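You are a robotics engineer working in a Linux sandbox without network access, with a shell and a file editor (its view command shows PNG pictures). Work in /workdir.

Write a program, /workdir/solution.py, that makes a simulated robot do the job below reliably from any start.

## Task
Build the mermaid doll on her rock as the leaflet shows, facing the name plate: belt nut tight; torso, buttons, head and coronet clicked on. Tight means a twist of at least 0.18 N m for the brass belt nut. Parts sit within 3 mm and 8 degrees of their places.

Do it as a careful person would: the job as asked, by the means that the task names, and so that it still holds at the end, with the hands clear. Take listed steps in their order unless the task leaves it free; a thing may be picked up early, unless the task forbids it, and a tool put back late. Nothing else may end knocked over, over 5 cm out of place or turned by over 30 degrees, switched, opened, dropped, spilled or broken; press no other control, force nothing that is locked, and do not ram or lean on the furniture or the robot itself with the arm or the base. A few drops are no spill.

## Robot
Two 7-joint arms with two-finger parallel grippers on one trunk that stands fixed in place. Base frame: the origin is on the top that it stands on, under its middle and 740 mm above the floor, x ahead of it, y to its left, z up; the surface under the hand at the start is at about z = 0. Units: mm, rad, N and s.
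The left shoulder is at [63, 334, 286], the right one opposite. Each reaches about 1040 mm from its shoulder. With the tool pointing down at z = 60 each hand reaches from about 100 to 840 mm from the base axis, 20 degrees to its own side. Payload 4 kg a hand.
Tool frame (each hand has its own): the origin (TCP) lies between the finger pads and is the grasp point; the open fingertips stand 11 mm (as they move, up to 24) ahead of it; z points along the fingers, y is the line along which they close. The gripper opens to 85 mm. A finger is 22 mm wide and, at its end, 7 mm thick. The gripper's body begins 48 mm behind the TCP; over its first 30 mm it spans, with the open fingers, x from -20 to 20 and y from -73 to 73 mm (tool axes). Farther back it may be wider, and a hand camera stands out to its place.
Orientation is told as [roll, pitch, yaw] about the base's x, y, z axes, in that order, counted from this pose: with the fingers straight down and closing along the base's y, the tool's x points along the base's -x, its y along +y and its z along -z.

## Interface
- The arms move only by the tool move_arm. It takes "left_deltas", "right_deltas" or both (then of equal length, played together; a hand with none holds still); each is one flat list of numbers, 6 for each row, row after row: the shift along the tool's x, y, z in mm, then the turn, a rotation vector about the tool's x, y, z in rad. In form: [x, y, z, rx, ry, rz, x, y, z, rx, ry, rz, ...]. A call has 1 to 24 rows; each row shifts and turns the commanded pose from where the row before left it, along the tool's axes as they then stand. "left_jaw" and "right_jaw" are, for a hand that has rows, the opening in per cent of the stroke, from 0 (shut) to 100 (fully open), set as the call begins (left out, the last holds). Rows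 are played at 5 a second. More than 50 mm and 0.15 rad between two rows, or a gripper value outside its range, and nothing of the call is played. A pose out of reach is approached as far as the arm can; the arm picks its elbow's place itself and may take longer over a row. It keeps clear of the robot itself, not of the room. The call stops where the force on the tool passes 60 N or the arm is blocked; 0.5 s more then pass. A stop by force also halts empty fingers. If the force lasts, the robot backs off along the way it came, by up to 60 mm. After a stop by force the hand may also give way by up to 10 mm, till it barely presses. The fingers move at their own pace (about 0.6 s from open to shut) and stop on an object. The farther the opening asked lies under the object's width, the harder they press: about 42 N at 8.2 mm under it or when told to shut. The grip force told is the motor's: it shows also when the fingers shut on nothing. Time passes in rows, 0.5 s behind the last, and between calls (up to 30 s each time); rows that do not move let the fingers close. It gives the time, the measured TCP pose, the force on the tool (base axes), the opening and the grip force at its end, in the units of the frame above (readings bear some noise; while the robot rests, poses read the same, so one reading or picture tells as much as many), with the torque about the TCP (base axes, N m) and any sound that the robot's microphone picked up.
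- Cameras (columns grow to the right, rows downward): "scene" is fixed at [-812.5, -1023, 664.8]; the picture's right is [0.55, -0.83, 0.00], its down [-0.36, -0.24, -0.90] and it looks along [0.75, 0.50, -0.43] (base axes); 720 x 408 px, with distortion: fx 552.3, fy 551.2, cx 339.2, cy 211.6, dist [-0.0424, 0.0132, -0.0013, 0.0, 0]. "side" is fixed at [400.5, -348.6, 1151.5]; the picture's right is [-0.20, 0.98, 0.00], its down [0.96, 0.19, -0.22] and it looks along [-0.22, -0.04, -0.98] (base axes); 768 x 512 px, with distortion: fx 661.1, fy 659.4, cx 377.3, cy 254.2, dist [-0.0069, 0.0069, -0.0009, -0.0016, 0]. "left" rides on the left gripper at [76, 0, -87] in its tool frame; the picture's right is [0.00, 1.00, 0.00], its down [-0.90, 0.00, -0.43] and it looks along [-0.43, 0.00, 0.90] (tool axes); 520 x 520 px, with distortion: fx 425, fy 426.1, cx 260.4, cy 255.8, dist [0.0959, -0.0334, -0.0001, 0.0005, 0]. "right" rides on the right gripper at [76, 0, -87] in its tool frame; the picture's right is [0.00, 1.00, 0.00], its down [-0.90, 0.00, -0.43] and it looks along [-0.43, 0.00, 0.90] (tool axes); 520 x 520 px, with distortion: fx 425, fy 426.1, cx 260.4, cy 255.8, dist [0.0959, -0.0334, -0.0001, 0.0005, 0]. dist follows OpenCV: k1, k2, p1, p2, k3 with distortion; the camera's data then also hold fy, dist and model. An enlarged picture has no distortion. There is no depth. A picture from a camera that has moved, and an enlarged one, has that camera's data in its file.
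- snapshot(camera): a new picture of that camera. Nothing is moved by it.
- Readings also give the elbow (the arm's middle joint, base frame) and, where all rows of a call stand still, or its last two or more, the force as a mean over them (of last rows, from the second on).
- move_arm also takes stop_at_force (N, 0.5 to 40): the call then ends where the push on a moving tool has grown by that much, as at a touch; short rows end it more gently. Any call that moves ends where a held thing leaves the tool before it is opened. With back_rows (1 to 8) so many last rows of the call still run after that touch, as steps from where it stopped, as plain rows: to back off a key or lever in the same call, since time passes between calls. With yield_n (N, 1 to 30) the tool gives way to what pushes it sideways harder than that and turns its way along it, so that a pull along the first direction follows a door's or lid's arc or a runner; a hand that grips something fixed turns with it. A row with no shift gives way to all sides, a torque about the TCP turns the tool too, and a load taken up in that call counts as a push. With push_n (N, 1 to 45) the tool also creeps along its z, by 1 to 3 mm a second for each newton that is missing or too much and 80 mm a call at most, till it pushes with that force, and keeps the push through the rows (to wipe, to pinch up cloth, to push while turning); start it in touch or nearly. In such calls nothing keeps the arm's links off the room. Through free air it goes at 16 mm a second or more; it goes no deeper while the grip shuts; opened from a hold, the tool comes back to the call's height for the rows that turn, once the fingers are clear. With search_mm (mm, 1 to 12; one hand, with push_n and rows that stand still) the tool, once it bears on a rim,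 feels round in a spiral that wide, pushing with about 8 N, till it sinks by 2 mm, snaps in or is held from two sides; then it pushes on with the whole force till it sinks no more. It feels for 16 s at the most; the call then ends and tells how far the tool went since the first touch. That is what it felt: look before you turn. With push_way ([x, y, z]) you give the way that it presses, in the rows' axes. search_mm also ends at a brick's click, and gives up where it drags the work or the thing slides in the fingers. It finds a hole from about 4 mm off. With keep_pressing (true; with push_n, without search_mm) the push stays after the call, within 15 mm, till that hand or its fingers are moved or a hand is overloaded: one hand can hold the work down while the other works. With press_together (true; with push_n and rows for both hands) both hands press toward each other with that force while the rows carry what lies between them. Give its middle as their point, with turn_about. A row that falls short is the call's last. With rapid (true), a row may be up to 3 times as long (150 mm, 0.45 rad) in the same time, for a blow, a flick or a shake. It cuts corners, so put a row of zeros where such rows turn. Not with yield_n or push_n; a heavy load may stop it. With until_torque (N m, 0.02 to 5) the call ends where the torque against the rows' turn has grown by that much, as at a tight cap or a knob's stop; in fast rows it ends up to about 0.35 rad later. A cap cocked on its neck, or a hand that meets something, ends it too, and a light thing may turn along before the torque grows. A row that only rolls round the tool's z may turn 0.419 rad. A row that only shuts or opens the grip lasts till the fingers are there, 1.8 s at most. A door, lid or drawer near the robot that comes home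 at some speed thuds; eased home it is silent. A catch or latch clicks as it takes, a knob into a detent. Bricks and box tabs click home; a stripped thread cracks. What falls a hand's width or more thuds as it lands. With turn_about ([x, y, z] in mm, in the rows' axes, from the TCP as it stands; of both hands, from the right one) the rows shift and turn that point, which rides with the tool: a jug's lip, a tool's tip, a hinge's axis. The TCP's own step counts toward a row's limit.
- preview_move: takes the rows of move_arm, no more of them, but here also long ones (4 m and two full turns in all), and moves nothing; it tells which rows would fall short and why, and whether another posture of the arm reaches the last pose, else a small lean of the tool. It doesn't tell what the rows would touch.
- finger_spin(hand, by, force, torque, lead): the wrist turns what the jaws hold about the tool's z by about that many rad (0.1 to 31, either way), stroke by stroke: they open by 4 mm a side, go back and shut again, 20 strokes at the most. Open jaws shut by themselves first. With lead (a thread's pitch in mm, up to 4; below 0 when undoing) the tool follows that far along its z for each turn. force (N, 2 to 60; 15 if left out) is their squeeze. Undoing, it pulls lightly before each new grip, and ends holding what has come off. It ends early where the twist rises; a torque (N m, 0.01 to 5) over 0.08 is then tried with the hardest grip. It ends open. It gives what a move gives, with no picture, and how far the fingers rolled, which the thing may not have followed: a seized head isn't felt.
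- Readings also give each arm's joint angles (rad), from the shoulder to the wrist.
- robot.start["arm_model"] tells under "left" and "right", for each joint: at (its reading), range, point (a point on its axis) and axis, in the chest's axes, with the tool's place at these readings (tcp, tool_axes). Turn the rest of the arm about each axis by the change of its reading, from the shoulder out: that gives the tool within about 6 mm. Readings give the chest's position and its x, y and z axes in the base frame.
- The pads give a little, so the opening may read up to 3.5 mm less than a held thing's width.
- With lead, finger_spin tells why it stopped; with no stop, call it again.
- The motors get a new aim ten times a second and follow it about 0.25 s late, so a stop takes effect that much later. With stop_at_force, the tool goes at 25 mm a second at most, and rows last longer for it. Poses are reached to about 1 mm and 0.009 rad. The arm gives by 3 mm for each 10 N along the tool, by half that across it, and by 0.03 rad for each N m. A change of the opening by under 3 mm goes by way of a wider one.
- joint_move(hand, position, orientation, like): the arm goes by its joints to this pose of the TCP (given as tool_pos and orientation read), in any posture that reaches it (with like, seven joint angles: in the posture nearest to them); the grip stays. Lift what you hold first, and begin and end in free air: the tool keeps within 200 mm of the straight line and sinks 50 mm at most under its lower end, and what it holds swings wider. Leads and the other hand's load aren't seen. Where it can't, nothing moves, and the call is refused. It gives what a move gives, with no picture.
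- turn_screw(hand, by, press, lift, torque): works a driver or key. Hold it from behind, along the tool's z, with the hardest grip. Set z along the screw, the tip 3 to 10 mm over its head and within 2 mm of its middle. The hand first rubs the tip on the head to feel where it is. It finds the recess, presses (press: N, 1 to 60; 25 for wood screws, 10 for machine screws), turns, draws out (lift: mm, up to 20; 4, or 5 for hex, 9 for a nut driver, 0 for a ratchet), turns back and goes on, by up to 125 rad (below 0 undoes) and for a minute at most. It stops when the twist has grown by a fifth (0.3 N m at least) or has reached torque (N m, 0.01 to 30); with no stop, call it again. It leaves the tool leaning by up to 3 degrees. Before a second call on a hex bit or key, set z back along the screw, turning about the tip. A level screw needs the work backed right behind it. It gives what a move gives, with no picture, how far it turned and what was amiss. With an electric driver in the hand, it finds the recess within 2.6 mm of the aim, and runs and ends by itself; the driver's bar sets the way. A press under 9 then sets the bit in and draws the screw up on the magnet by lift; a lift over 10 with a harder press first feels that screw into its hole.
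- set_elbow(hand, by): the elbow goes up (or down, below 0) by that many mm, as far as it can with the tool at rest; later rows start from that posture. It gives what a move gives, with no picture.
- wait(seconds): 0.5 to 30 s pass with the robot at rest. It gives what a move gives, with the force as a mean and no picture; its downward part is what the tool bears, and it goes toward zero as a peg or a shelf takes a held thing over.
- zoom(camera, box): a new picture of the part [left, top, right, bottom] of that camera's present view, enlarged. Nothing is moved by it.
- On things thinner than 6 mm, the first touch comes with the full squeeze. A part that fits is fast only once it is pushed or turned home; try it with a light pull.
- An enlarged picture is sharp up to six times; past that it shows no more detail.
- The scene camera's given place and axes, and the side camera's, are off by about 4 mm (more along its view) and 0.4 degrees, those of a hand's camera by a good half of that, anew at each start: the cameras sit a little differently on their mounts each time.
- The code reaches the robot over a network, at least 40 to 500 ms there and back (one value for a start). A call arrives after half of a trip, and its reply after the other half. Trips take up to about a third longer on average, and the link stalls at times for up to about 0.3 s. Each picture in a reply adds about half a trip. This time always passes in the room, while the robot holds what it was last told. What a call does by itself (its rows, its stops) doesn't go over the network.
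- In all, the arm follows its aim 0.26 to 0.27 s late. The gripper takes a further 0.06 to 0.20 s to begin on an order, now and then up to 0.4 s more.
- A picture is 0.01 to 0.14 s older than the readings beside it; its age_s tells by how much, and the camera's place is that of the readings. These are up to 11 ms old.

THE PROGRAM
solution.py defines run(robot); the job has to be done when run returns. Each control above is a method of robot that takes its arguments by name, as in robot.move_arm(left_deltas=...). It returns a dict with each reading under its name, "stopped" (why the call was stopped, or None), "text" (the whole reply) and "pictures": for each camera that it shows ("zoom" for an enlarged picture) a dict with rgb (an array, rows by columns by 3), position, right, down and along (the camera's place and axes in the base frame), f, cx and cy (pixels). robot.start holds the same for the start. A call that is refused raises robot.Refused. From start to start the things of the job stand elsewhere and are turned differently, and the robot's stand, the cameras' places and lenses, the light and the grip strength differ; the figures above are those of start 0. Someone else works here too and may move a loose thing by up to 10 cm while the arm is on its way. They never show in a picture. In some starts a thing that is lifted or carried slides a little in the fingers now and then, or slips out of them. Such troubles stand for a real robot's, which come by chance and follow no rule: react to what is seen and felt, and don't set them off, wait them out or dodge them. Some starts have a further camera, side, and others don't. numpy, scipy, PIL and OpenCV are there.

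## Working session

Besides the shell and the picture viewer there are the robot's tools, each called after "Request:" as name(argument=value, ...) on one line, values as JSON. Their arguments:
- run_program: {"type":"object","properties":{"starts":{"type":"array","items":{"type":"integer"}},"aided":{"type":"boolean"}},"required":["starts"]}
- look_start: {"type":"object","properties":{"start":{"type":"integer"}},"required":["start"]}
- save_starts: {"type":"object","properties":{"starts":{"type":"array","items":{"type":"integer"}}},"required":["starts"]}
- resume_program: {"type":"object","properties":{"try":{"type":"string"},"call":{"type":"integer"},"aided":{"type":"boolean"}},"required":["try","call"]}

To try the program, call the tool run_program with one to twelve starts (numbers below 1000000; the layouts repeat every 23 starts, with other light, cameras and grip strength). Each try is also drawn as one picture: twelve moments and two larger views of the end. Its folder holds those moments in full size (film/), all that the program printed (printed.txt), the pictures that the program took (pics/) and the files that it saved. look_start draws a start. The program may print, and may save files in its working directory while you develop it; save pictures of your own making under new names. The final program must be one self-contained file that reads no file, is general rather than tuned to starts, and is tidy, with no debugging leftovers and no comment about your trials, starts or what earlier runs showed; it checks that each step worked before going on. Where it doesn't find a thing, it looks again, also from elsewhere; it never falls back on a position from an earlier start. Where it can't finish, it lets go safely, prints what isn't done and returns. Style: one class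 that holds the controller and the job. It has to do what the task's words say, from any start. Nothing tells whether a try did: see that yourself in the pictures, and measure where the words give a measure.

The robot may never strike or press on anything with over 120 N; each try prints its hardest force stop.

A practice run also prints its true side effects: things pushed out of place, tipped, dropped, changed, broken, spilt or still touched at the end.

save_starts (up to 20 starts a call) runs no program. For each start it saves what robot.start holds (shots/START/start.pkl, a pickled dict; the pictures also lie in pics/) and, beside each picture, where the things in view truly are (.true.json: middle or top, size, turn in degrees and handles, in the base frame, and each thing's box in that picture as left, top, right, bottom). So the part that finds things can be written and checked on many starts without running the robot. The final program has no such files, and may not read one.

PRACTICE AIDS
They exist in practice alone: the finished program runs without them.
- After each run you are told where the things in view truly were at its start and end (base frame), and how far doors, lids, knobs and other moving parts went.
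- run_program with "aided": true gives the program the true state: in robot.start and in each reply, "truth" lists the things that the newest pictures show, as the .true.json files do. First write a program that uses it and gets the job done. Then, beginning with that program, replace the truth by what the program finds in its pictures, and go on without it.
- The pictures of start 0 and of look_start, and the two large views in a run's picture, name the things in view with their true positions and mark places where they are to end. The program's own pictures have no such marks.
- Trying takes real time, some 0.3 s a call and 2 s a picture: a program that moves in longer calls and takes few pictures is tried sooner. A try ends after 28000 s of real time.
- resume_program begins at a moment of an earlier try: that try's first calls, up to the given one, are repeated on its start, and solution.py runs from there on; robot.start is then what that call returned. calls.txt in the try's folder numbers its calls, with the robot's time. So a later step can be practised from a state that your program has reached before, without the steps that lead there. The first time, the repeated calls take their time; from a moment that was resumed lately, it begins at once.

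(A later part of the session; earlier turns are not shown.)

```bash
cd /workdir && cat tools/vv.py; ./lc 026_start2 '== torso' '== coronet' | grep -v examine; python3 tools/vv.py 4 400 026_start1 o 42 63 65 101 110 112 114 92
```

```text
"""Loads the pictures (v/NNN.pkl) of a dev run, with the program's state at that moment."""
import sys; sys.path.insert(0,'/workdir'); sys.path.insert(0,'/workdir/tools')
from offline import *
def vload(run,k):
    f=glob.glob(f'/workdir/runs/{run}')[0] if '_' in str(run) else None
    d=pickle.load(open(f'{f}/v/{k:03d}.pkl','rb')); p=dict(d['picture']); p['rgb']=cv2.imdecode(p['rgb'],1)
    M.__dict__.update(d['state']); M.load={h:l and Load(*l) for h,l in M.load.items()}
    M.readings[d['hand']+'_opening']=d['opening']; v=M.make_view(d['hand'],p); v['name']='%s #%d %s'%(run[:3]+'/'+run.split('start')[1],k,d['tag']); v['truth']=d['truth']; v['raw']=p['rgb']
    return v
def known(v):
    P=dict(M.poses); l=M.load[v['side']]
    if l: P[l.name]=v['tool']@l.pose
    return P
if __name__=='__main__':
    a=sys.argv[1:]; n=int(a.pop(0)); size=int(a.pop(0)); ims=[]; ov=False
    for x in a:
        if x=='o': ov=True
        elif x=='n': ov=False
        elif '_' in x: run=x
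        else:
            ks=range(int(x.split('-')[0]),int(x.split('-')[-1])+1)
            for k in ks:
                v=vload(run,k); ims.append(overlay(v,M.company(v) if ov else [],size))
    sheet(ims,n)
[57 148s] == torso real 230 cpu 35
[57 148s] grasp torso right cost 9 tilt 0 w 30 lean 0
[77 198s] ['lower'] move_arm {'heard': 'snap'} F [2.5 0.3 1.1] w 28.8 z 215.9
[77 198s] lower -0.7
[77 198s] press True dz 0.0
[82 204s] INSPECT #37 torso 0.50 height 0.2 lean 0.0 turn 0.4 xy [0 -0.1]
[82 204s] == right arm real 313 cpu 41
[82 204s] grasp right arm right cost 13 tilt -0 w 16 lean 0
[101 254s] lower -0.4
[106 260s] INSPECT #46 right arm 0.31 height 1.0 lean 0.0 turn 0.5 xy [ 0.1 -0.5]
[106 260s] == left arm real 403 cpu 47
[106 260s] grasp left arm right cost 11 tilt 0 w 16 lean 0
[125 308s] lower 12.6 14.5 12.4 12.5 12.5 16.3 14.9 15.8 1.1
[154 355s] inspect #63 [31. 17.3 31.4 28.7 6.7 28.3]
[154 355s] Setback: the left arm is not on its peg
[155 360s] == left arm real 555 cpu 56
[155 360s] search ('left arm',)
[163 368s] LYING #64-68 left arm none [13.4 7.7 17.6 8.2 17.5 10.5] cpu 54 [([186.0, -496.0, 180.0], -99.0, [32.0, 52.0, 65.0])]
[173 482s] LYING #69-73 left arm [ 187.9 -383. 13.8] lean 65 [29.7 11.4 30.9 9.9 28.5 7.8] cpu 40 [([186.0, -496.0, 180.0], -99.0, [32.0, 52.0, 
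[173 482s] SLIDE left arm False
[173 482s] SLIDE fin False
[173 482s] Setback: there is no free grip on the left arm
[175 502s] == left arm real 856 cpu 162
[175 502s] SLIDE left arm False
[175 502s] SLIDE fin False
[175 502s] Setback: there is no free grip on the left arm
[177 516s] == left arm real 880 cpu 172
[177 516s] SLIDE left arm False
[177 516s] SLIDE fin False
[177 516s] Setback: there is no free grip on the left arm
[178 528s] == left arm real 905 cpu 182
[178 528s] SLIDE left arm False
[178 528s] SLIDE fin False
[178 528s] Setback: there is no free grip on the left arm
[179 539s] == left arm real 925 cpu 192
[179 539s] SLIDE left arm False
[179 539s] SLIDE fin False
[179 539s] Setback: there is no free grip on the left arm
[180 549s] FAILED left arm
[180 549s] == right button real 948 cpu 202
[180 549s] grasp right button right cost 11 tilt 0 w 16 lean 0
[199 587s] lower 0.2
[200 589s] ['press'] row 6: FORCE {'heard': 'snap'} F [2. 2.2 0.5] w 15.7 z 236.5
[200 589s] press True dz -1.5
[205 594s] INSPECT #82 right button 0.61 height 0.2 lean 0.0 turn 0.0 xy [0 0.3]
[205 594s] == left button real 1028 cpu 205
[205 594s] grasp left button right cost 7 tilt 0 w 16 lean 0
[223 629s] lower -0.4
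[224 631s] ['press'] row 6: FORCE {'heard': 'snap'} F [ 1.1 -0.1 0.9] w 15.6 z 236.6
[224 631s] press True dz -1.1
[229 636s] INSPECT #91 left button 0.63 height 0.2 lean 0.0 turn 0.0 xy [-0.1 0.2]
[229 636s] == necklace real 1096 cpu 208
[229 636s] grasp necklace right cost 10 tilt -0 w 27 lean 0
[246 673s] lower -0.3
[251 678s] INSPECT #100 necklace 0.78 height 0.5 lean 0.0 turn 7.5 xy [-0.2 -0.3]
[251 678s] TURN_PART necklace -7.5
[251 678s] grasp necklace right cost 11 tilt -0 w 27 lean 0 4
[266 711s] INSPECT #105 necklace 0.74 height 0.7 lean 0.0 turn 0.6 xy [ 0.4 -0.2]
[266 711s] == head real 1212 cpu 217
[266 711s] grasp head right cost 13 tilt -12 w 40 lean 0
[285 760s] lower 5.1
[286 762s] ['press'] move_arm {'heard': 'snap'} F [-3.3 -2.3 10.5] w 39.4 z 261.3
[286 762s] press True dz -5.9
[291 768s] INSPECT #114 head 0.04 height 0.0 lean 0.0 turn 0.5 xy [-0.3 0 ]
[291 768s] == wig real 1303 cpu 224
[291 768s] grasp wig right cost 7 tilt -0 w 56 lean 0
[310 814s] lower 19.9 4.9
[318 827s] INSPECT #124 wig 0.72 height 3.8 lean 0.8 turn 4.2 xy [-0.1 0.1]
[318 827s] PUSH_DOWN wig
[318 827s] poke right tilt -0
[319 835s] NOT UPRIGHT right [-1.4 -0.3 -0.5 2. -0.1 1.4 -0.4] [-0.7 -0.3 0 2. 0 1.4 -0.7]
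[320 839s] ['push_down'] row 14: FORCE F [-0.7 0.8 0.6] w 12.5 z 297.4
[327 848s] INSPECT #126 wig 0.69 height 3.2 lean 0.3 turn 3.1 xy [-0.1 0.1]
[327 848s] PUSH_DOWN wig
[327 848s] poke right tilt -0
[329 860s] ['push_down'] row 16: FORCE F [-0.1 -0.6 0.1] w 13.2 z 297.4
[334 864s] INSPECT #128 wig 0.69 height 3.5 lean 0.6 turn 2.3 xy [0 0.1]
[334 864s] PUSH_DOWN wig
[334 864s] poke right tilt -0
[336 875s] ['push_down'] row 13: FORCE F [ 1.4 -0.4 1.3] w 12.7 z 297.4
[338 878s] Setback: ENOUGH
[339 879s] FAILED wig
```

View /tmp/g.png

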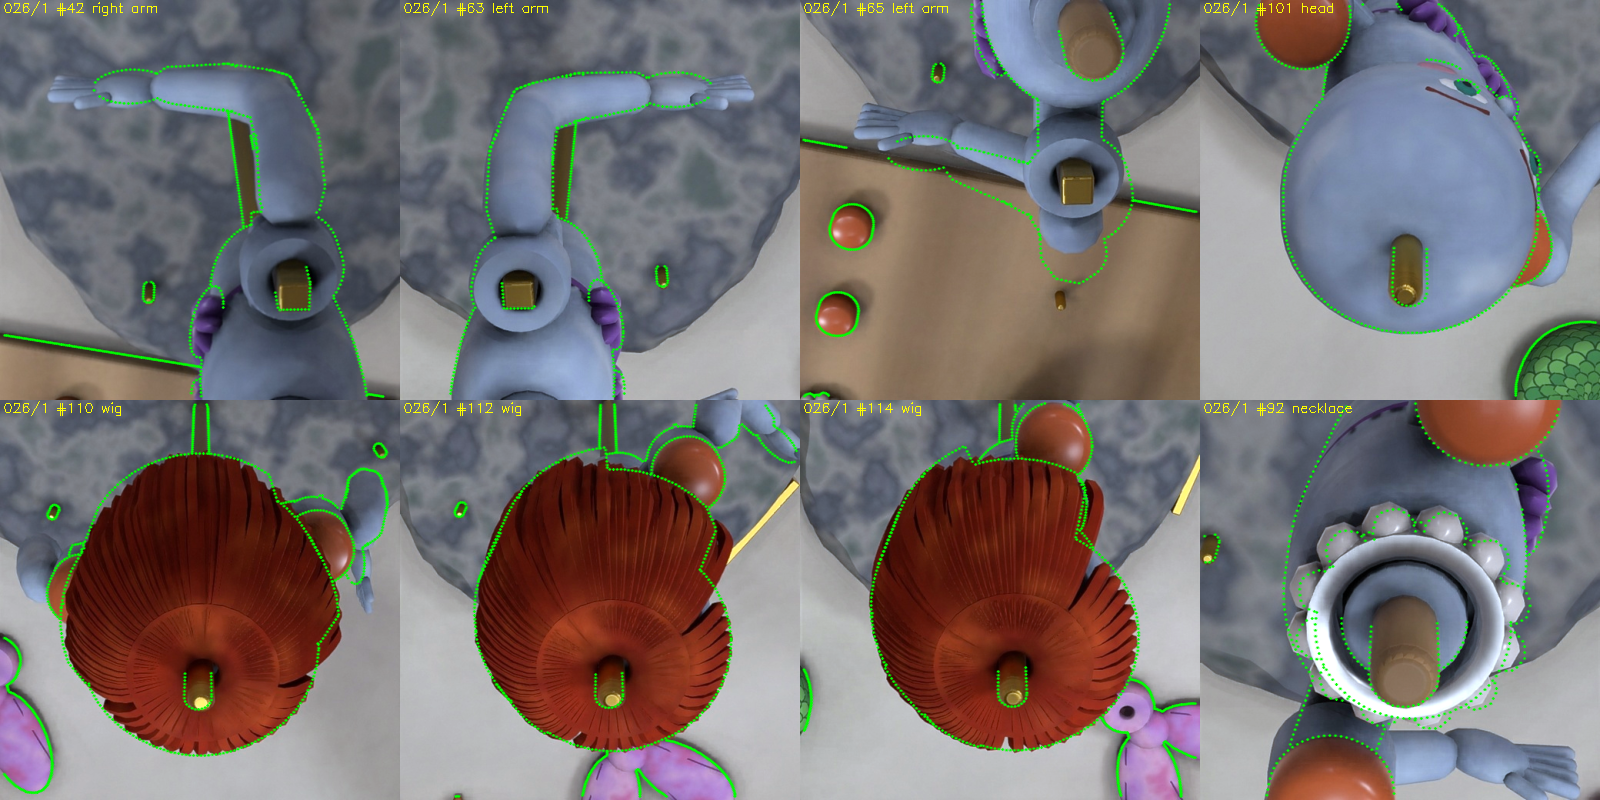

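```bash
cd /workdir && W=190 ./lc 026_start6 '== starfish' | grep -v "examine.* d \["| head -90
```

```text
[46 123s] == starfish real 186 cpu 32
[46 123s] grasp starfish left cost 41 tilt 39 w 40 lean 0 3
[58 160s] ['slide'] row 4: FORCE F [ 0 -0.7 0.8] w 40.0 z 24.7
[60 163s] SLIDE starfish True
[60 163s] grasp starfish right cost 20 tilt -12 w 40 lean 0
[63 171s] Setback: there is no free way for the right hand
[64 173s] == starfish real 241 cpu 36
[64 173s] grasp starfish right cost 18 tilt 12 w 40 lean 0
[84 221s] lower 0.3
[89 226s] INSPECT #36 starfish 0.86 height -0.1 lean 0.0 turn 0.7 xy [ 0.3 -0.3]
[89 226s] == seaweed real 320 cpu 39
[89 226s] grasp seaweed right cost 23 tilt 24 w 21 lean 0
[101 258s] DROP seaweed at [282.9 261.3 186.5] True
[102 260s] ['put'] move_arm {'heard': 'thud'} F [-0.2 -0.4 0.2] w 26.8 z 186.3
[103 262s] Setback: dropped on purpose
[104 263s] == seaweed real 372 cpu 42
[104 263s] search ('seaweed',)
[116 357s] LYING #40-44 seaweed [269.9 274.2 8.4] lean 96 [42.8 23.5 29.1 25.4 39.4 21. ] cpu 66 [([270.0, 275.0, 9.0], -172.0, [23.0, 21.0, 70.0])]
[116 357s] SLIDE seaweed False
[116 357s] grasp seaweed right cost 15 tilt 15 w 21 lean 96
[130 397s] SET_DOWN seaweed
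[131 397s] Setback: there is no free way for the right hand
[131 397s] == seaweed real 607 cpu 114
[131 397s] SET_DOWN seaweed
[132 397s] Setback: there is no free way for the right hand
[132 397s] == seaweed real 617 cpu 116
[132 397s] SET_DOWN seaweed
[133 397s] Setback: there is no free way for the right hand
[133 397s] == seaweed real 628 cpu 118
[133 397s] SET_DOWN seaweed
[134 397s] Setback: there is no free way for the right hand
[134 397s] == seaweed real 637 cpu 121
[134 397s] SET_DOWN seaweed
[135 397s] Setback: there is no free way for the right hand
[135 397s] == seaweed real 643 cpu 123
[135 397s] SET_DOWN seaweed
[136 397s] Setback: there is no free way for the right hand
[136 397s] SET_DOWN seaweed
[137 397s] Setback: there is no free way for the right hand
[138 416s] ['build'] move_arm {'heard': 'thud'} F [ 1. -0.2 -0.2] w 85.0 z 101.0
[138 416s] FAILED seaweed
[138 416s] == coral real 663 cpu 127
[138 416s] grasp coral right cost 13 tilt -12 w 21 lean 0
[148 434s] DROP coral at [305.2 266.4 193. ] True
[149 436s] ['put'] move_arm {'heard': 'thud'} F [ 0 -0.3 -0.3] w 26.8 z 191.4
[150 437s] Setback: dropped on purpose
[151 438s] == coral real 698 cpu 130
[151 438s] search ('coral',)
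[162 542s] LYING #58-62 coral [379.3 311.7 7.6] lean 94 [85. 63.1 39.7 22. 39.2 39.3] cpu 80 [([380.0, 312.0, 8.0], 80.0, [24.0, 23.0, 62.0])]
[162 542s] SLIDE coral False
[162 542s] grasp teal tail section left cost 3 tilt 0 w 50 lean 0 3
[163 554s] NOT UPRIGHT left [-0.6 0.5 -0.7 2.1 0.6 0.7 1.6] [0 0.4 0 2.2 0 0.6 2.1]
[173 570s] SLIDE teal tail section True
[173 570s] SLIDE coral False
[173 570s] grasp green tail section left cost 5 tilt 0 w 54 lean 0 3
[184 596s] ['slide'] row 4: FORCE F [-0.4 0.6 0.1] w 53.5 z 31.2
[186 600s] SLIDE green tail section True
[186 600s] SLIDE coral False
[186 600s] grasp coral left cost 35 tilt 41 w 20 lean 94
[197 623s] SET_DOWN coral
[204 644s] set [ 322.5 -344.8 0 ] lean 0 True
[204 644s] grasp coral left cost 13 tilt 12 w 21 lean 0
[225 691s] lower 0.1
[231 697s] INSPECT #81 coral 0.87 height -0.2 lean 0.0 turn 1.3 xy [0 0.1]
[231 697s] == urchin real 1128 cpu 230
[231 697s] grasp urchin left cost 6 tilt 0 w 30 lean 0
[243 726s] DROP urchin at [339.6 166. 227.2] True
[244 728s] ['put'] move_arm {'heard': 'thud, thud'} F [ 0.5 0.1 -0.9] w 34.9 z 225.4
[245 729s] Setback: dropped on purpose
[246 730s] == urchin real 1163 cpu 231
[246 730s] search ('urchin',)
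[253 743s] LYING #85-89 urchin [477.9 74. 12.9] lean 10 [70 70 60.7 59.2 37.4 20.7] cpu 8 [([479.0, 74.0, 12.0], -112.0, [30.0, 30.0, 19.0])]
[253 743s] SLIDE urchin False
[253 743s] Setback: there is no free grip on the urchin
[254 748s] == urchin real 1205 cpu 242
[254 748s] SLIDE urchin False
[254 748s] Setback: there is no free grip on the urchin
[255 751s] == urchin real 1212 cpu 244
[255 751s] SLIDE urchin False
[255 751s] Setback: there is no free grip on the urchin
[256 754s] == urchin real 1219 cpu 246
[256 754s] SLIDE urchin False
[256 754s] Setback: there is no free grip on the urchin
[257 757s] == urchin real 1223 cpu 248
[257 757s] SLIDE urchin False
[257 757s] Setback: there is no free grip on the urchin
[258 760s] == urchin real 1229 cpu 250
[258 760s] SLIDE urchin False
[258 760s] Setback: there is no free grip on the urchin
[259 762s] FAILED urchin
```

```bash
cd /workdir && W=190 ./lc 026_start9 '== starfish' | grep -v "examine.* d \[" | head -130
```

```text
[46 138s] == starfish real 194 cpu 32
[46 138s] grasp starfish left cost 26 tilt 34 w 40 lean 0 3
[58 176s] ['slide'] row 4: FORCE F [-0.3 0.3 0.3] w 40.0 z 25.0
[60 180s] SLIDE starfish True
[60 180s] grasp starfish right cost 18 tilt -12 w 40 lean 0
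[63 187s] Setback: there is no free way for the right hand
[64 189s] == starfish real 249 cpu 36
[64 189s] grasp starfish right cost 15 tilt 12 w 40 lean 0
[83 230s] lower -0.0
[88 235s] INSPECT #36 starfish 0.89 height 0.5 lean 0.0 turn -0.6 xy [-0.6 0.1]
[88 235s] == purple tail section real 319 cpu 39
[88 235s] grasp purple tail section right cost 15 tilt -26 w 33 lean 0
[88 235s] Setback: there is no free way for the right hand
[90 244s] == purple tail section real 332 cpu 42
[90 244s] grasp purple tail section right cost 18 tilt 24 w 33 lean 0
[90 244s] Setback: there is no free way for the right hand
[91 249s] == purple tail section real 341 cpu 46
[91 249s] grasp purple tail section right cost 22 tilt 39 w 33 lean 0
[91 249s] Setback: there is no free way for the right hand
[92 254s] == purple tail section real 353 cpu 50
[92 254s] grasp purple tail section left cost 22 tilt 24 w 33 lean 0
[107 297s] DROP purple tail section at [247.5 204.7 180 ] True
[108 298s] ['put'] move_arm {'heard': 'thud'} F [0 0.1 0.7] w 38.9 z 180.2
[109 300s] Setback: dropped on purpose
[110 301s] == purple tail section real 406 cpu 55
[110 301s] search ('purple tail section',)
[115 316s] LYING #40-42 purple tail section [232.7 221. 14.1] lean 74 [28.1 28. 29.5 26.1 26.3 16.1] cpu 10 [([234.0, 221.0, 15.0], -158.0, [33.0, 33.0, 24.0])]
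[115 316s] SLIDE purple tail section False
[115 316s] grasp purple tail section right cost 7 tilt 0 w 33 lean 74
[129 353s] SET_DOWN purple tail section
[136 376s] set [ 44.6 163.1 0 ] lean 0 True
[136 376s] grasp purple tail section right cost 5 tilt -0 w 33 lean 0
[156 424s] lower -1.3
[161 429s] INSPECT #55 purple tail section 0.11 height -10.8 lean 0.0 turn 0.0 xy [ 0.1 -0.2]
[161 429s] == blue tail section real 585 cpu 72
[161 429s] grasp blue tail section left cost 8 tilt 0 w 42 lean 0
[175 466s] DROP blue tail section at [361.1 180.2 247.5] True
[176 467s] ['put'] move_arm {'heard': 'thud'} F [ 0.4 -0.3 -0.3] w 47.6 z 246.1
[177 469s] Setback: dropped on purpose
[178 470s] == blue tail section real 631 cpu 73
[178 470s] search ('blue tail section',)
[183 480s] LYING #59-61 blue tail section [397.1 220.2 10.3] lean 179 [29.8 27.3 31.4 28. 6.7 5.9] cpu 6 [([399.0, 220.0, 12.0], 48.0, [42.0, 42.0, 24.0])]
[183 480s] SLIDE blue tail section False
[183 480s] grasp blue tail section left cost 23 tilt 41 w 42 lean 179
[192 502s] SET_DOWN blue tail section
[193 502s] Setback: there is no free way for the left hand
[193 502s] == blue tail section real 694 cpu 86
[193 502s] SET_DOWN blue tail section
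[195 509s] Setback: the left arm finds no way there
[195 509s] == blue tail section real 708 cpu 87
[195 509s] SET_DOWN blue tail section
[196 509s] Setback: the left arm finds no way there
[196 509s] == blue tail section real 716 cpu 89
[196 509s] SET_DOWN blue tail section
[197 509s] Setback: the left arm finds no way there
[197 509s] == blue tail section real 724 cpu 90
[197 509s] SET_DOWN blue tail section
[198 509s] Setback: the left arm finds no way there
[198 509s] == blue tail section real 731 cpu 91
[198 509s] SET_DOWN blue tail section
[199 509s] Setback: the left arm finds no way there
[199 509s] SET_DOWN blue tail section
[200 509s] Setback: the left arm finds no way there
[201 524s] ['build'] move_arm {'heard': 'thud'} F [0.5 0.3 0.3] w 85.0 z 290.4
[201 524s] FAILED blue tail section
[201 524s] == teal tail section real 746 cpu 94
[201 524s] grasp teal tail section left cost 5 tilt 0 w 50 lean 0
[211 544s] DROP teal tail section at [324.2 199.1 266.9] True
[213 547s] Setback: dropped on purpose
[214 549s] == teal tail section real 776 cpu 95
[214 549s] search ('teal tail section',)
[223 569s] LYING #75-78 teal tail section [356.7 219.3 9.9] lean 176 [29. 28.9 6. 5.8 6.1 5.6] cpu 7 [([358.0, 220.0, 12.0], 24.0, [50.0, 50.0, 24.0])]
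[223 569s] SLIDE teal tail section False
[223 569s] grasp teal tail section left cost 35 tilt 47 w 50 lean 176
[232 591s] SET_DOWN teal tail section
[234 594s] Setback: the left arm finds no way there
[234 594s] == teal tail section real 846 cpu 108
[234 594s] SET_DOWN teal tail section
[235 594s] Setback: the left arm finds no way there
[235 594s] == teal tail section real 854 cpu 109
[235 594s] SET_DOWN teal tail section
[236 594s] Setback: the left arm finds no way there
[236 594s] == teal tail section real 860 cpu 111
[236 594s] SET_DOWN teal tail section
[237 594s] Setback: the left arm finds no way there
[237 594s] == teal tail section real 865 cpu 112
[237 594s] SET_DOWN teal tail section
[238 594s] Setback: the left arm finds no way there
[238 594s] == teal tail section real 870 cpu 113
[238 594s] SET_DOWN teal tail section
[239 594s] Setback: the left arm finds no way there
[239 594s] SET_DOWN teal tail section
[240 594s] Setback: the left arm finds no way there
[241 610s] ['build'] move_arm {'heard': 'thud'} F [0.6 0 0 ] w 85.0 z 288.3
[241 610s] FAILED teal tail section
[241 610s] == green tail section real 884 cpu 115
[241 610s] grasp green tail section left cost 5 tilt 0 w 54 lean 0
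[252 637s] DROP green tail section at [306.4 151.1 267.3] True
[253 639s] ['put'] move_arm {'heard': 'thud'} F [0.2 0.1 0.1] w 59.2 z 268.0
[254 640s] Setback: dropped on purpose
[255 642s] == green tail section real 922 cpu 117
[255 642s] search ('green tail section',)
[262 654s] LYING #92-96 green tail section [300.8 136.1 40 ] lean 0 [22.8 17.3 8.6 9.3 7.3 8.1] cpu 7 [([302.0, 137.0, 40.0], -109.0, [54.0, 54.0, 24.0])]
[262 654s] grasp green tail section left cost 21 tilt 24 w 54 lean 0
[282 702s] lower -2.1
[287 708s] inspect #105 [77.5 77.7 56.8 5.4 5.4 4.3]
[287 708s] Setback: the green tail section is not on its peg
[288 711s] == green tail section real 1027 cpu 131
[288 711s] search ('green tail section',)
[290 713s] LYING #106-106 green tail section none [77.5 77.7 56.8 5.4 5.4 4.3] cpu 2 [([278.0, 101.0, 64.0], -99.0, [54.0, 54.0, 24.0])]
[295 727s] LYING #107-109 green tail section [276.7 95. 58.5] lean 62 [20.5 25.9 35.5 34.9 16.6 24.4] cpu 5 [([278.0, 101.0, 64.0], -99.0, [54.0, 54.0, 24.0])]
[295 727s] SLIDE green tail section False
[295 727s] grasp green tail section right cost 25 tilt 41 w 54 lean 62
[303 756s] Setback: the green tail section is not where it was
[305 761s] == green tail section real 1091 cpu 141
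[305 761s] search ('green tail section',)
[312 778s] LYING #112-114 green tail section none [20.3 27.1 25.1 30 8.2 8. ] cpu 7 [([278.0, 101.0, 64.0], -99.0, [54.0, 54.0, 24.0])]
[323 825s] LYING #115-118 green tail section [275.5 96.3 63.6] lean 80 [16.3 21. 7.3 23.9 7. 14. ] cpu 9 [([278.0, 101.0, 64.0], -99.0, [54.0, 54.0, 24.0])]
[323 825s] SLIDE green tail section False
[323 825s] grasp green tail section left cost 33 tilt 47 w 54 lean 80
[329 844s] Setback: the green tail section is not where it was
[330 846s] == green tail section real 1206 cpu 159
[330 846s] search ('green tail section',)
[337 865s] LYING #121-123 green tail section [278.7 103.1 65.9] lean 61 [21.7 23.1 20.9 34.7 6.4 5.3] cpu 7 [([278.0, 101.0, 64.0], -99.0, [54.0, 54.0, 24.0])]
[337 865s] SLIDE green tail section False
[337 865s] grasp green tail section left cost 21 tilt 41 w 54 lean 61
[343 883s] Setback: the green tail section is not where it was
[344 884s] == green tail section real 1256 cpu 167
[344 884s] search ('green tail section',)
[348 894s] LYING #126-126 green tail section none [ 6.4 5.3 38.3 39. 38.2 30.1] cpu 3 [([278.0, 101.0, 64.0], -99.0, [54.0, 54.0, 24.0])]
```

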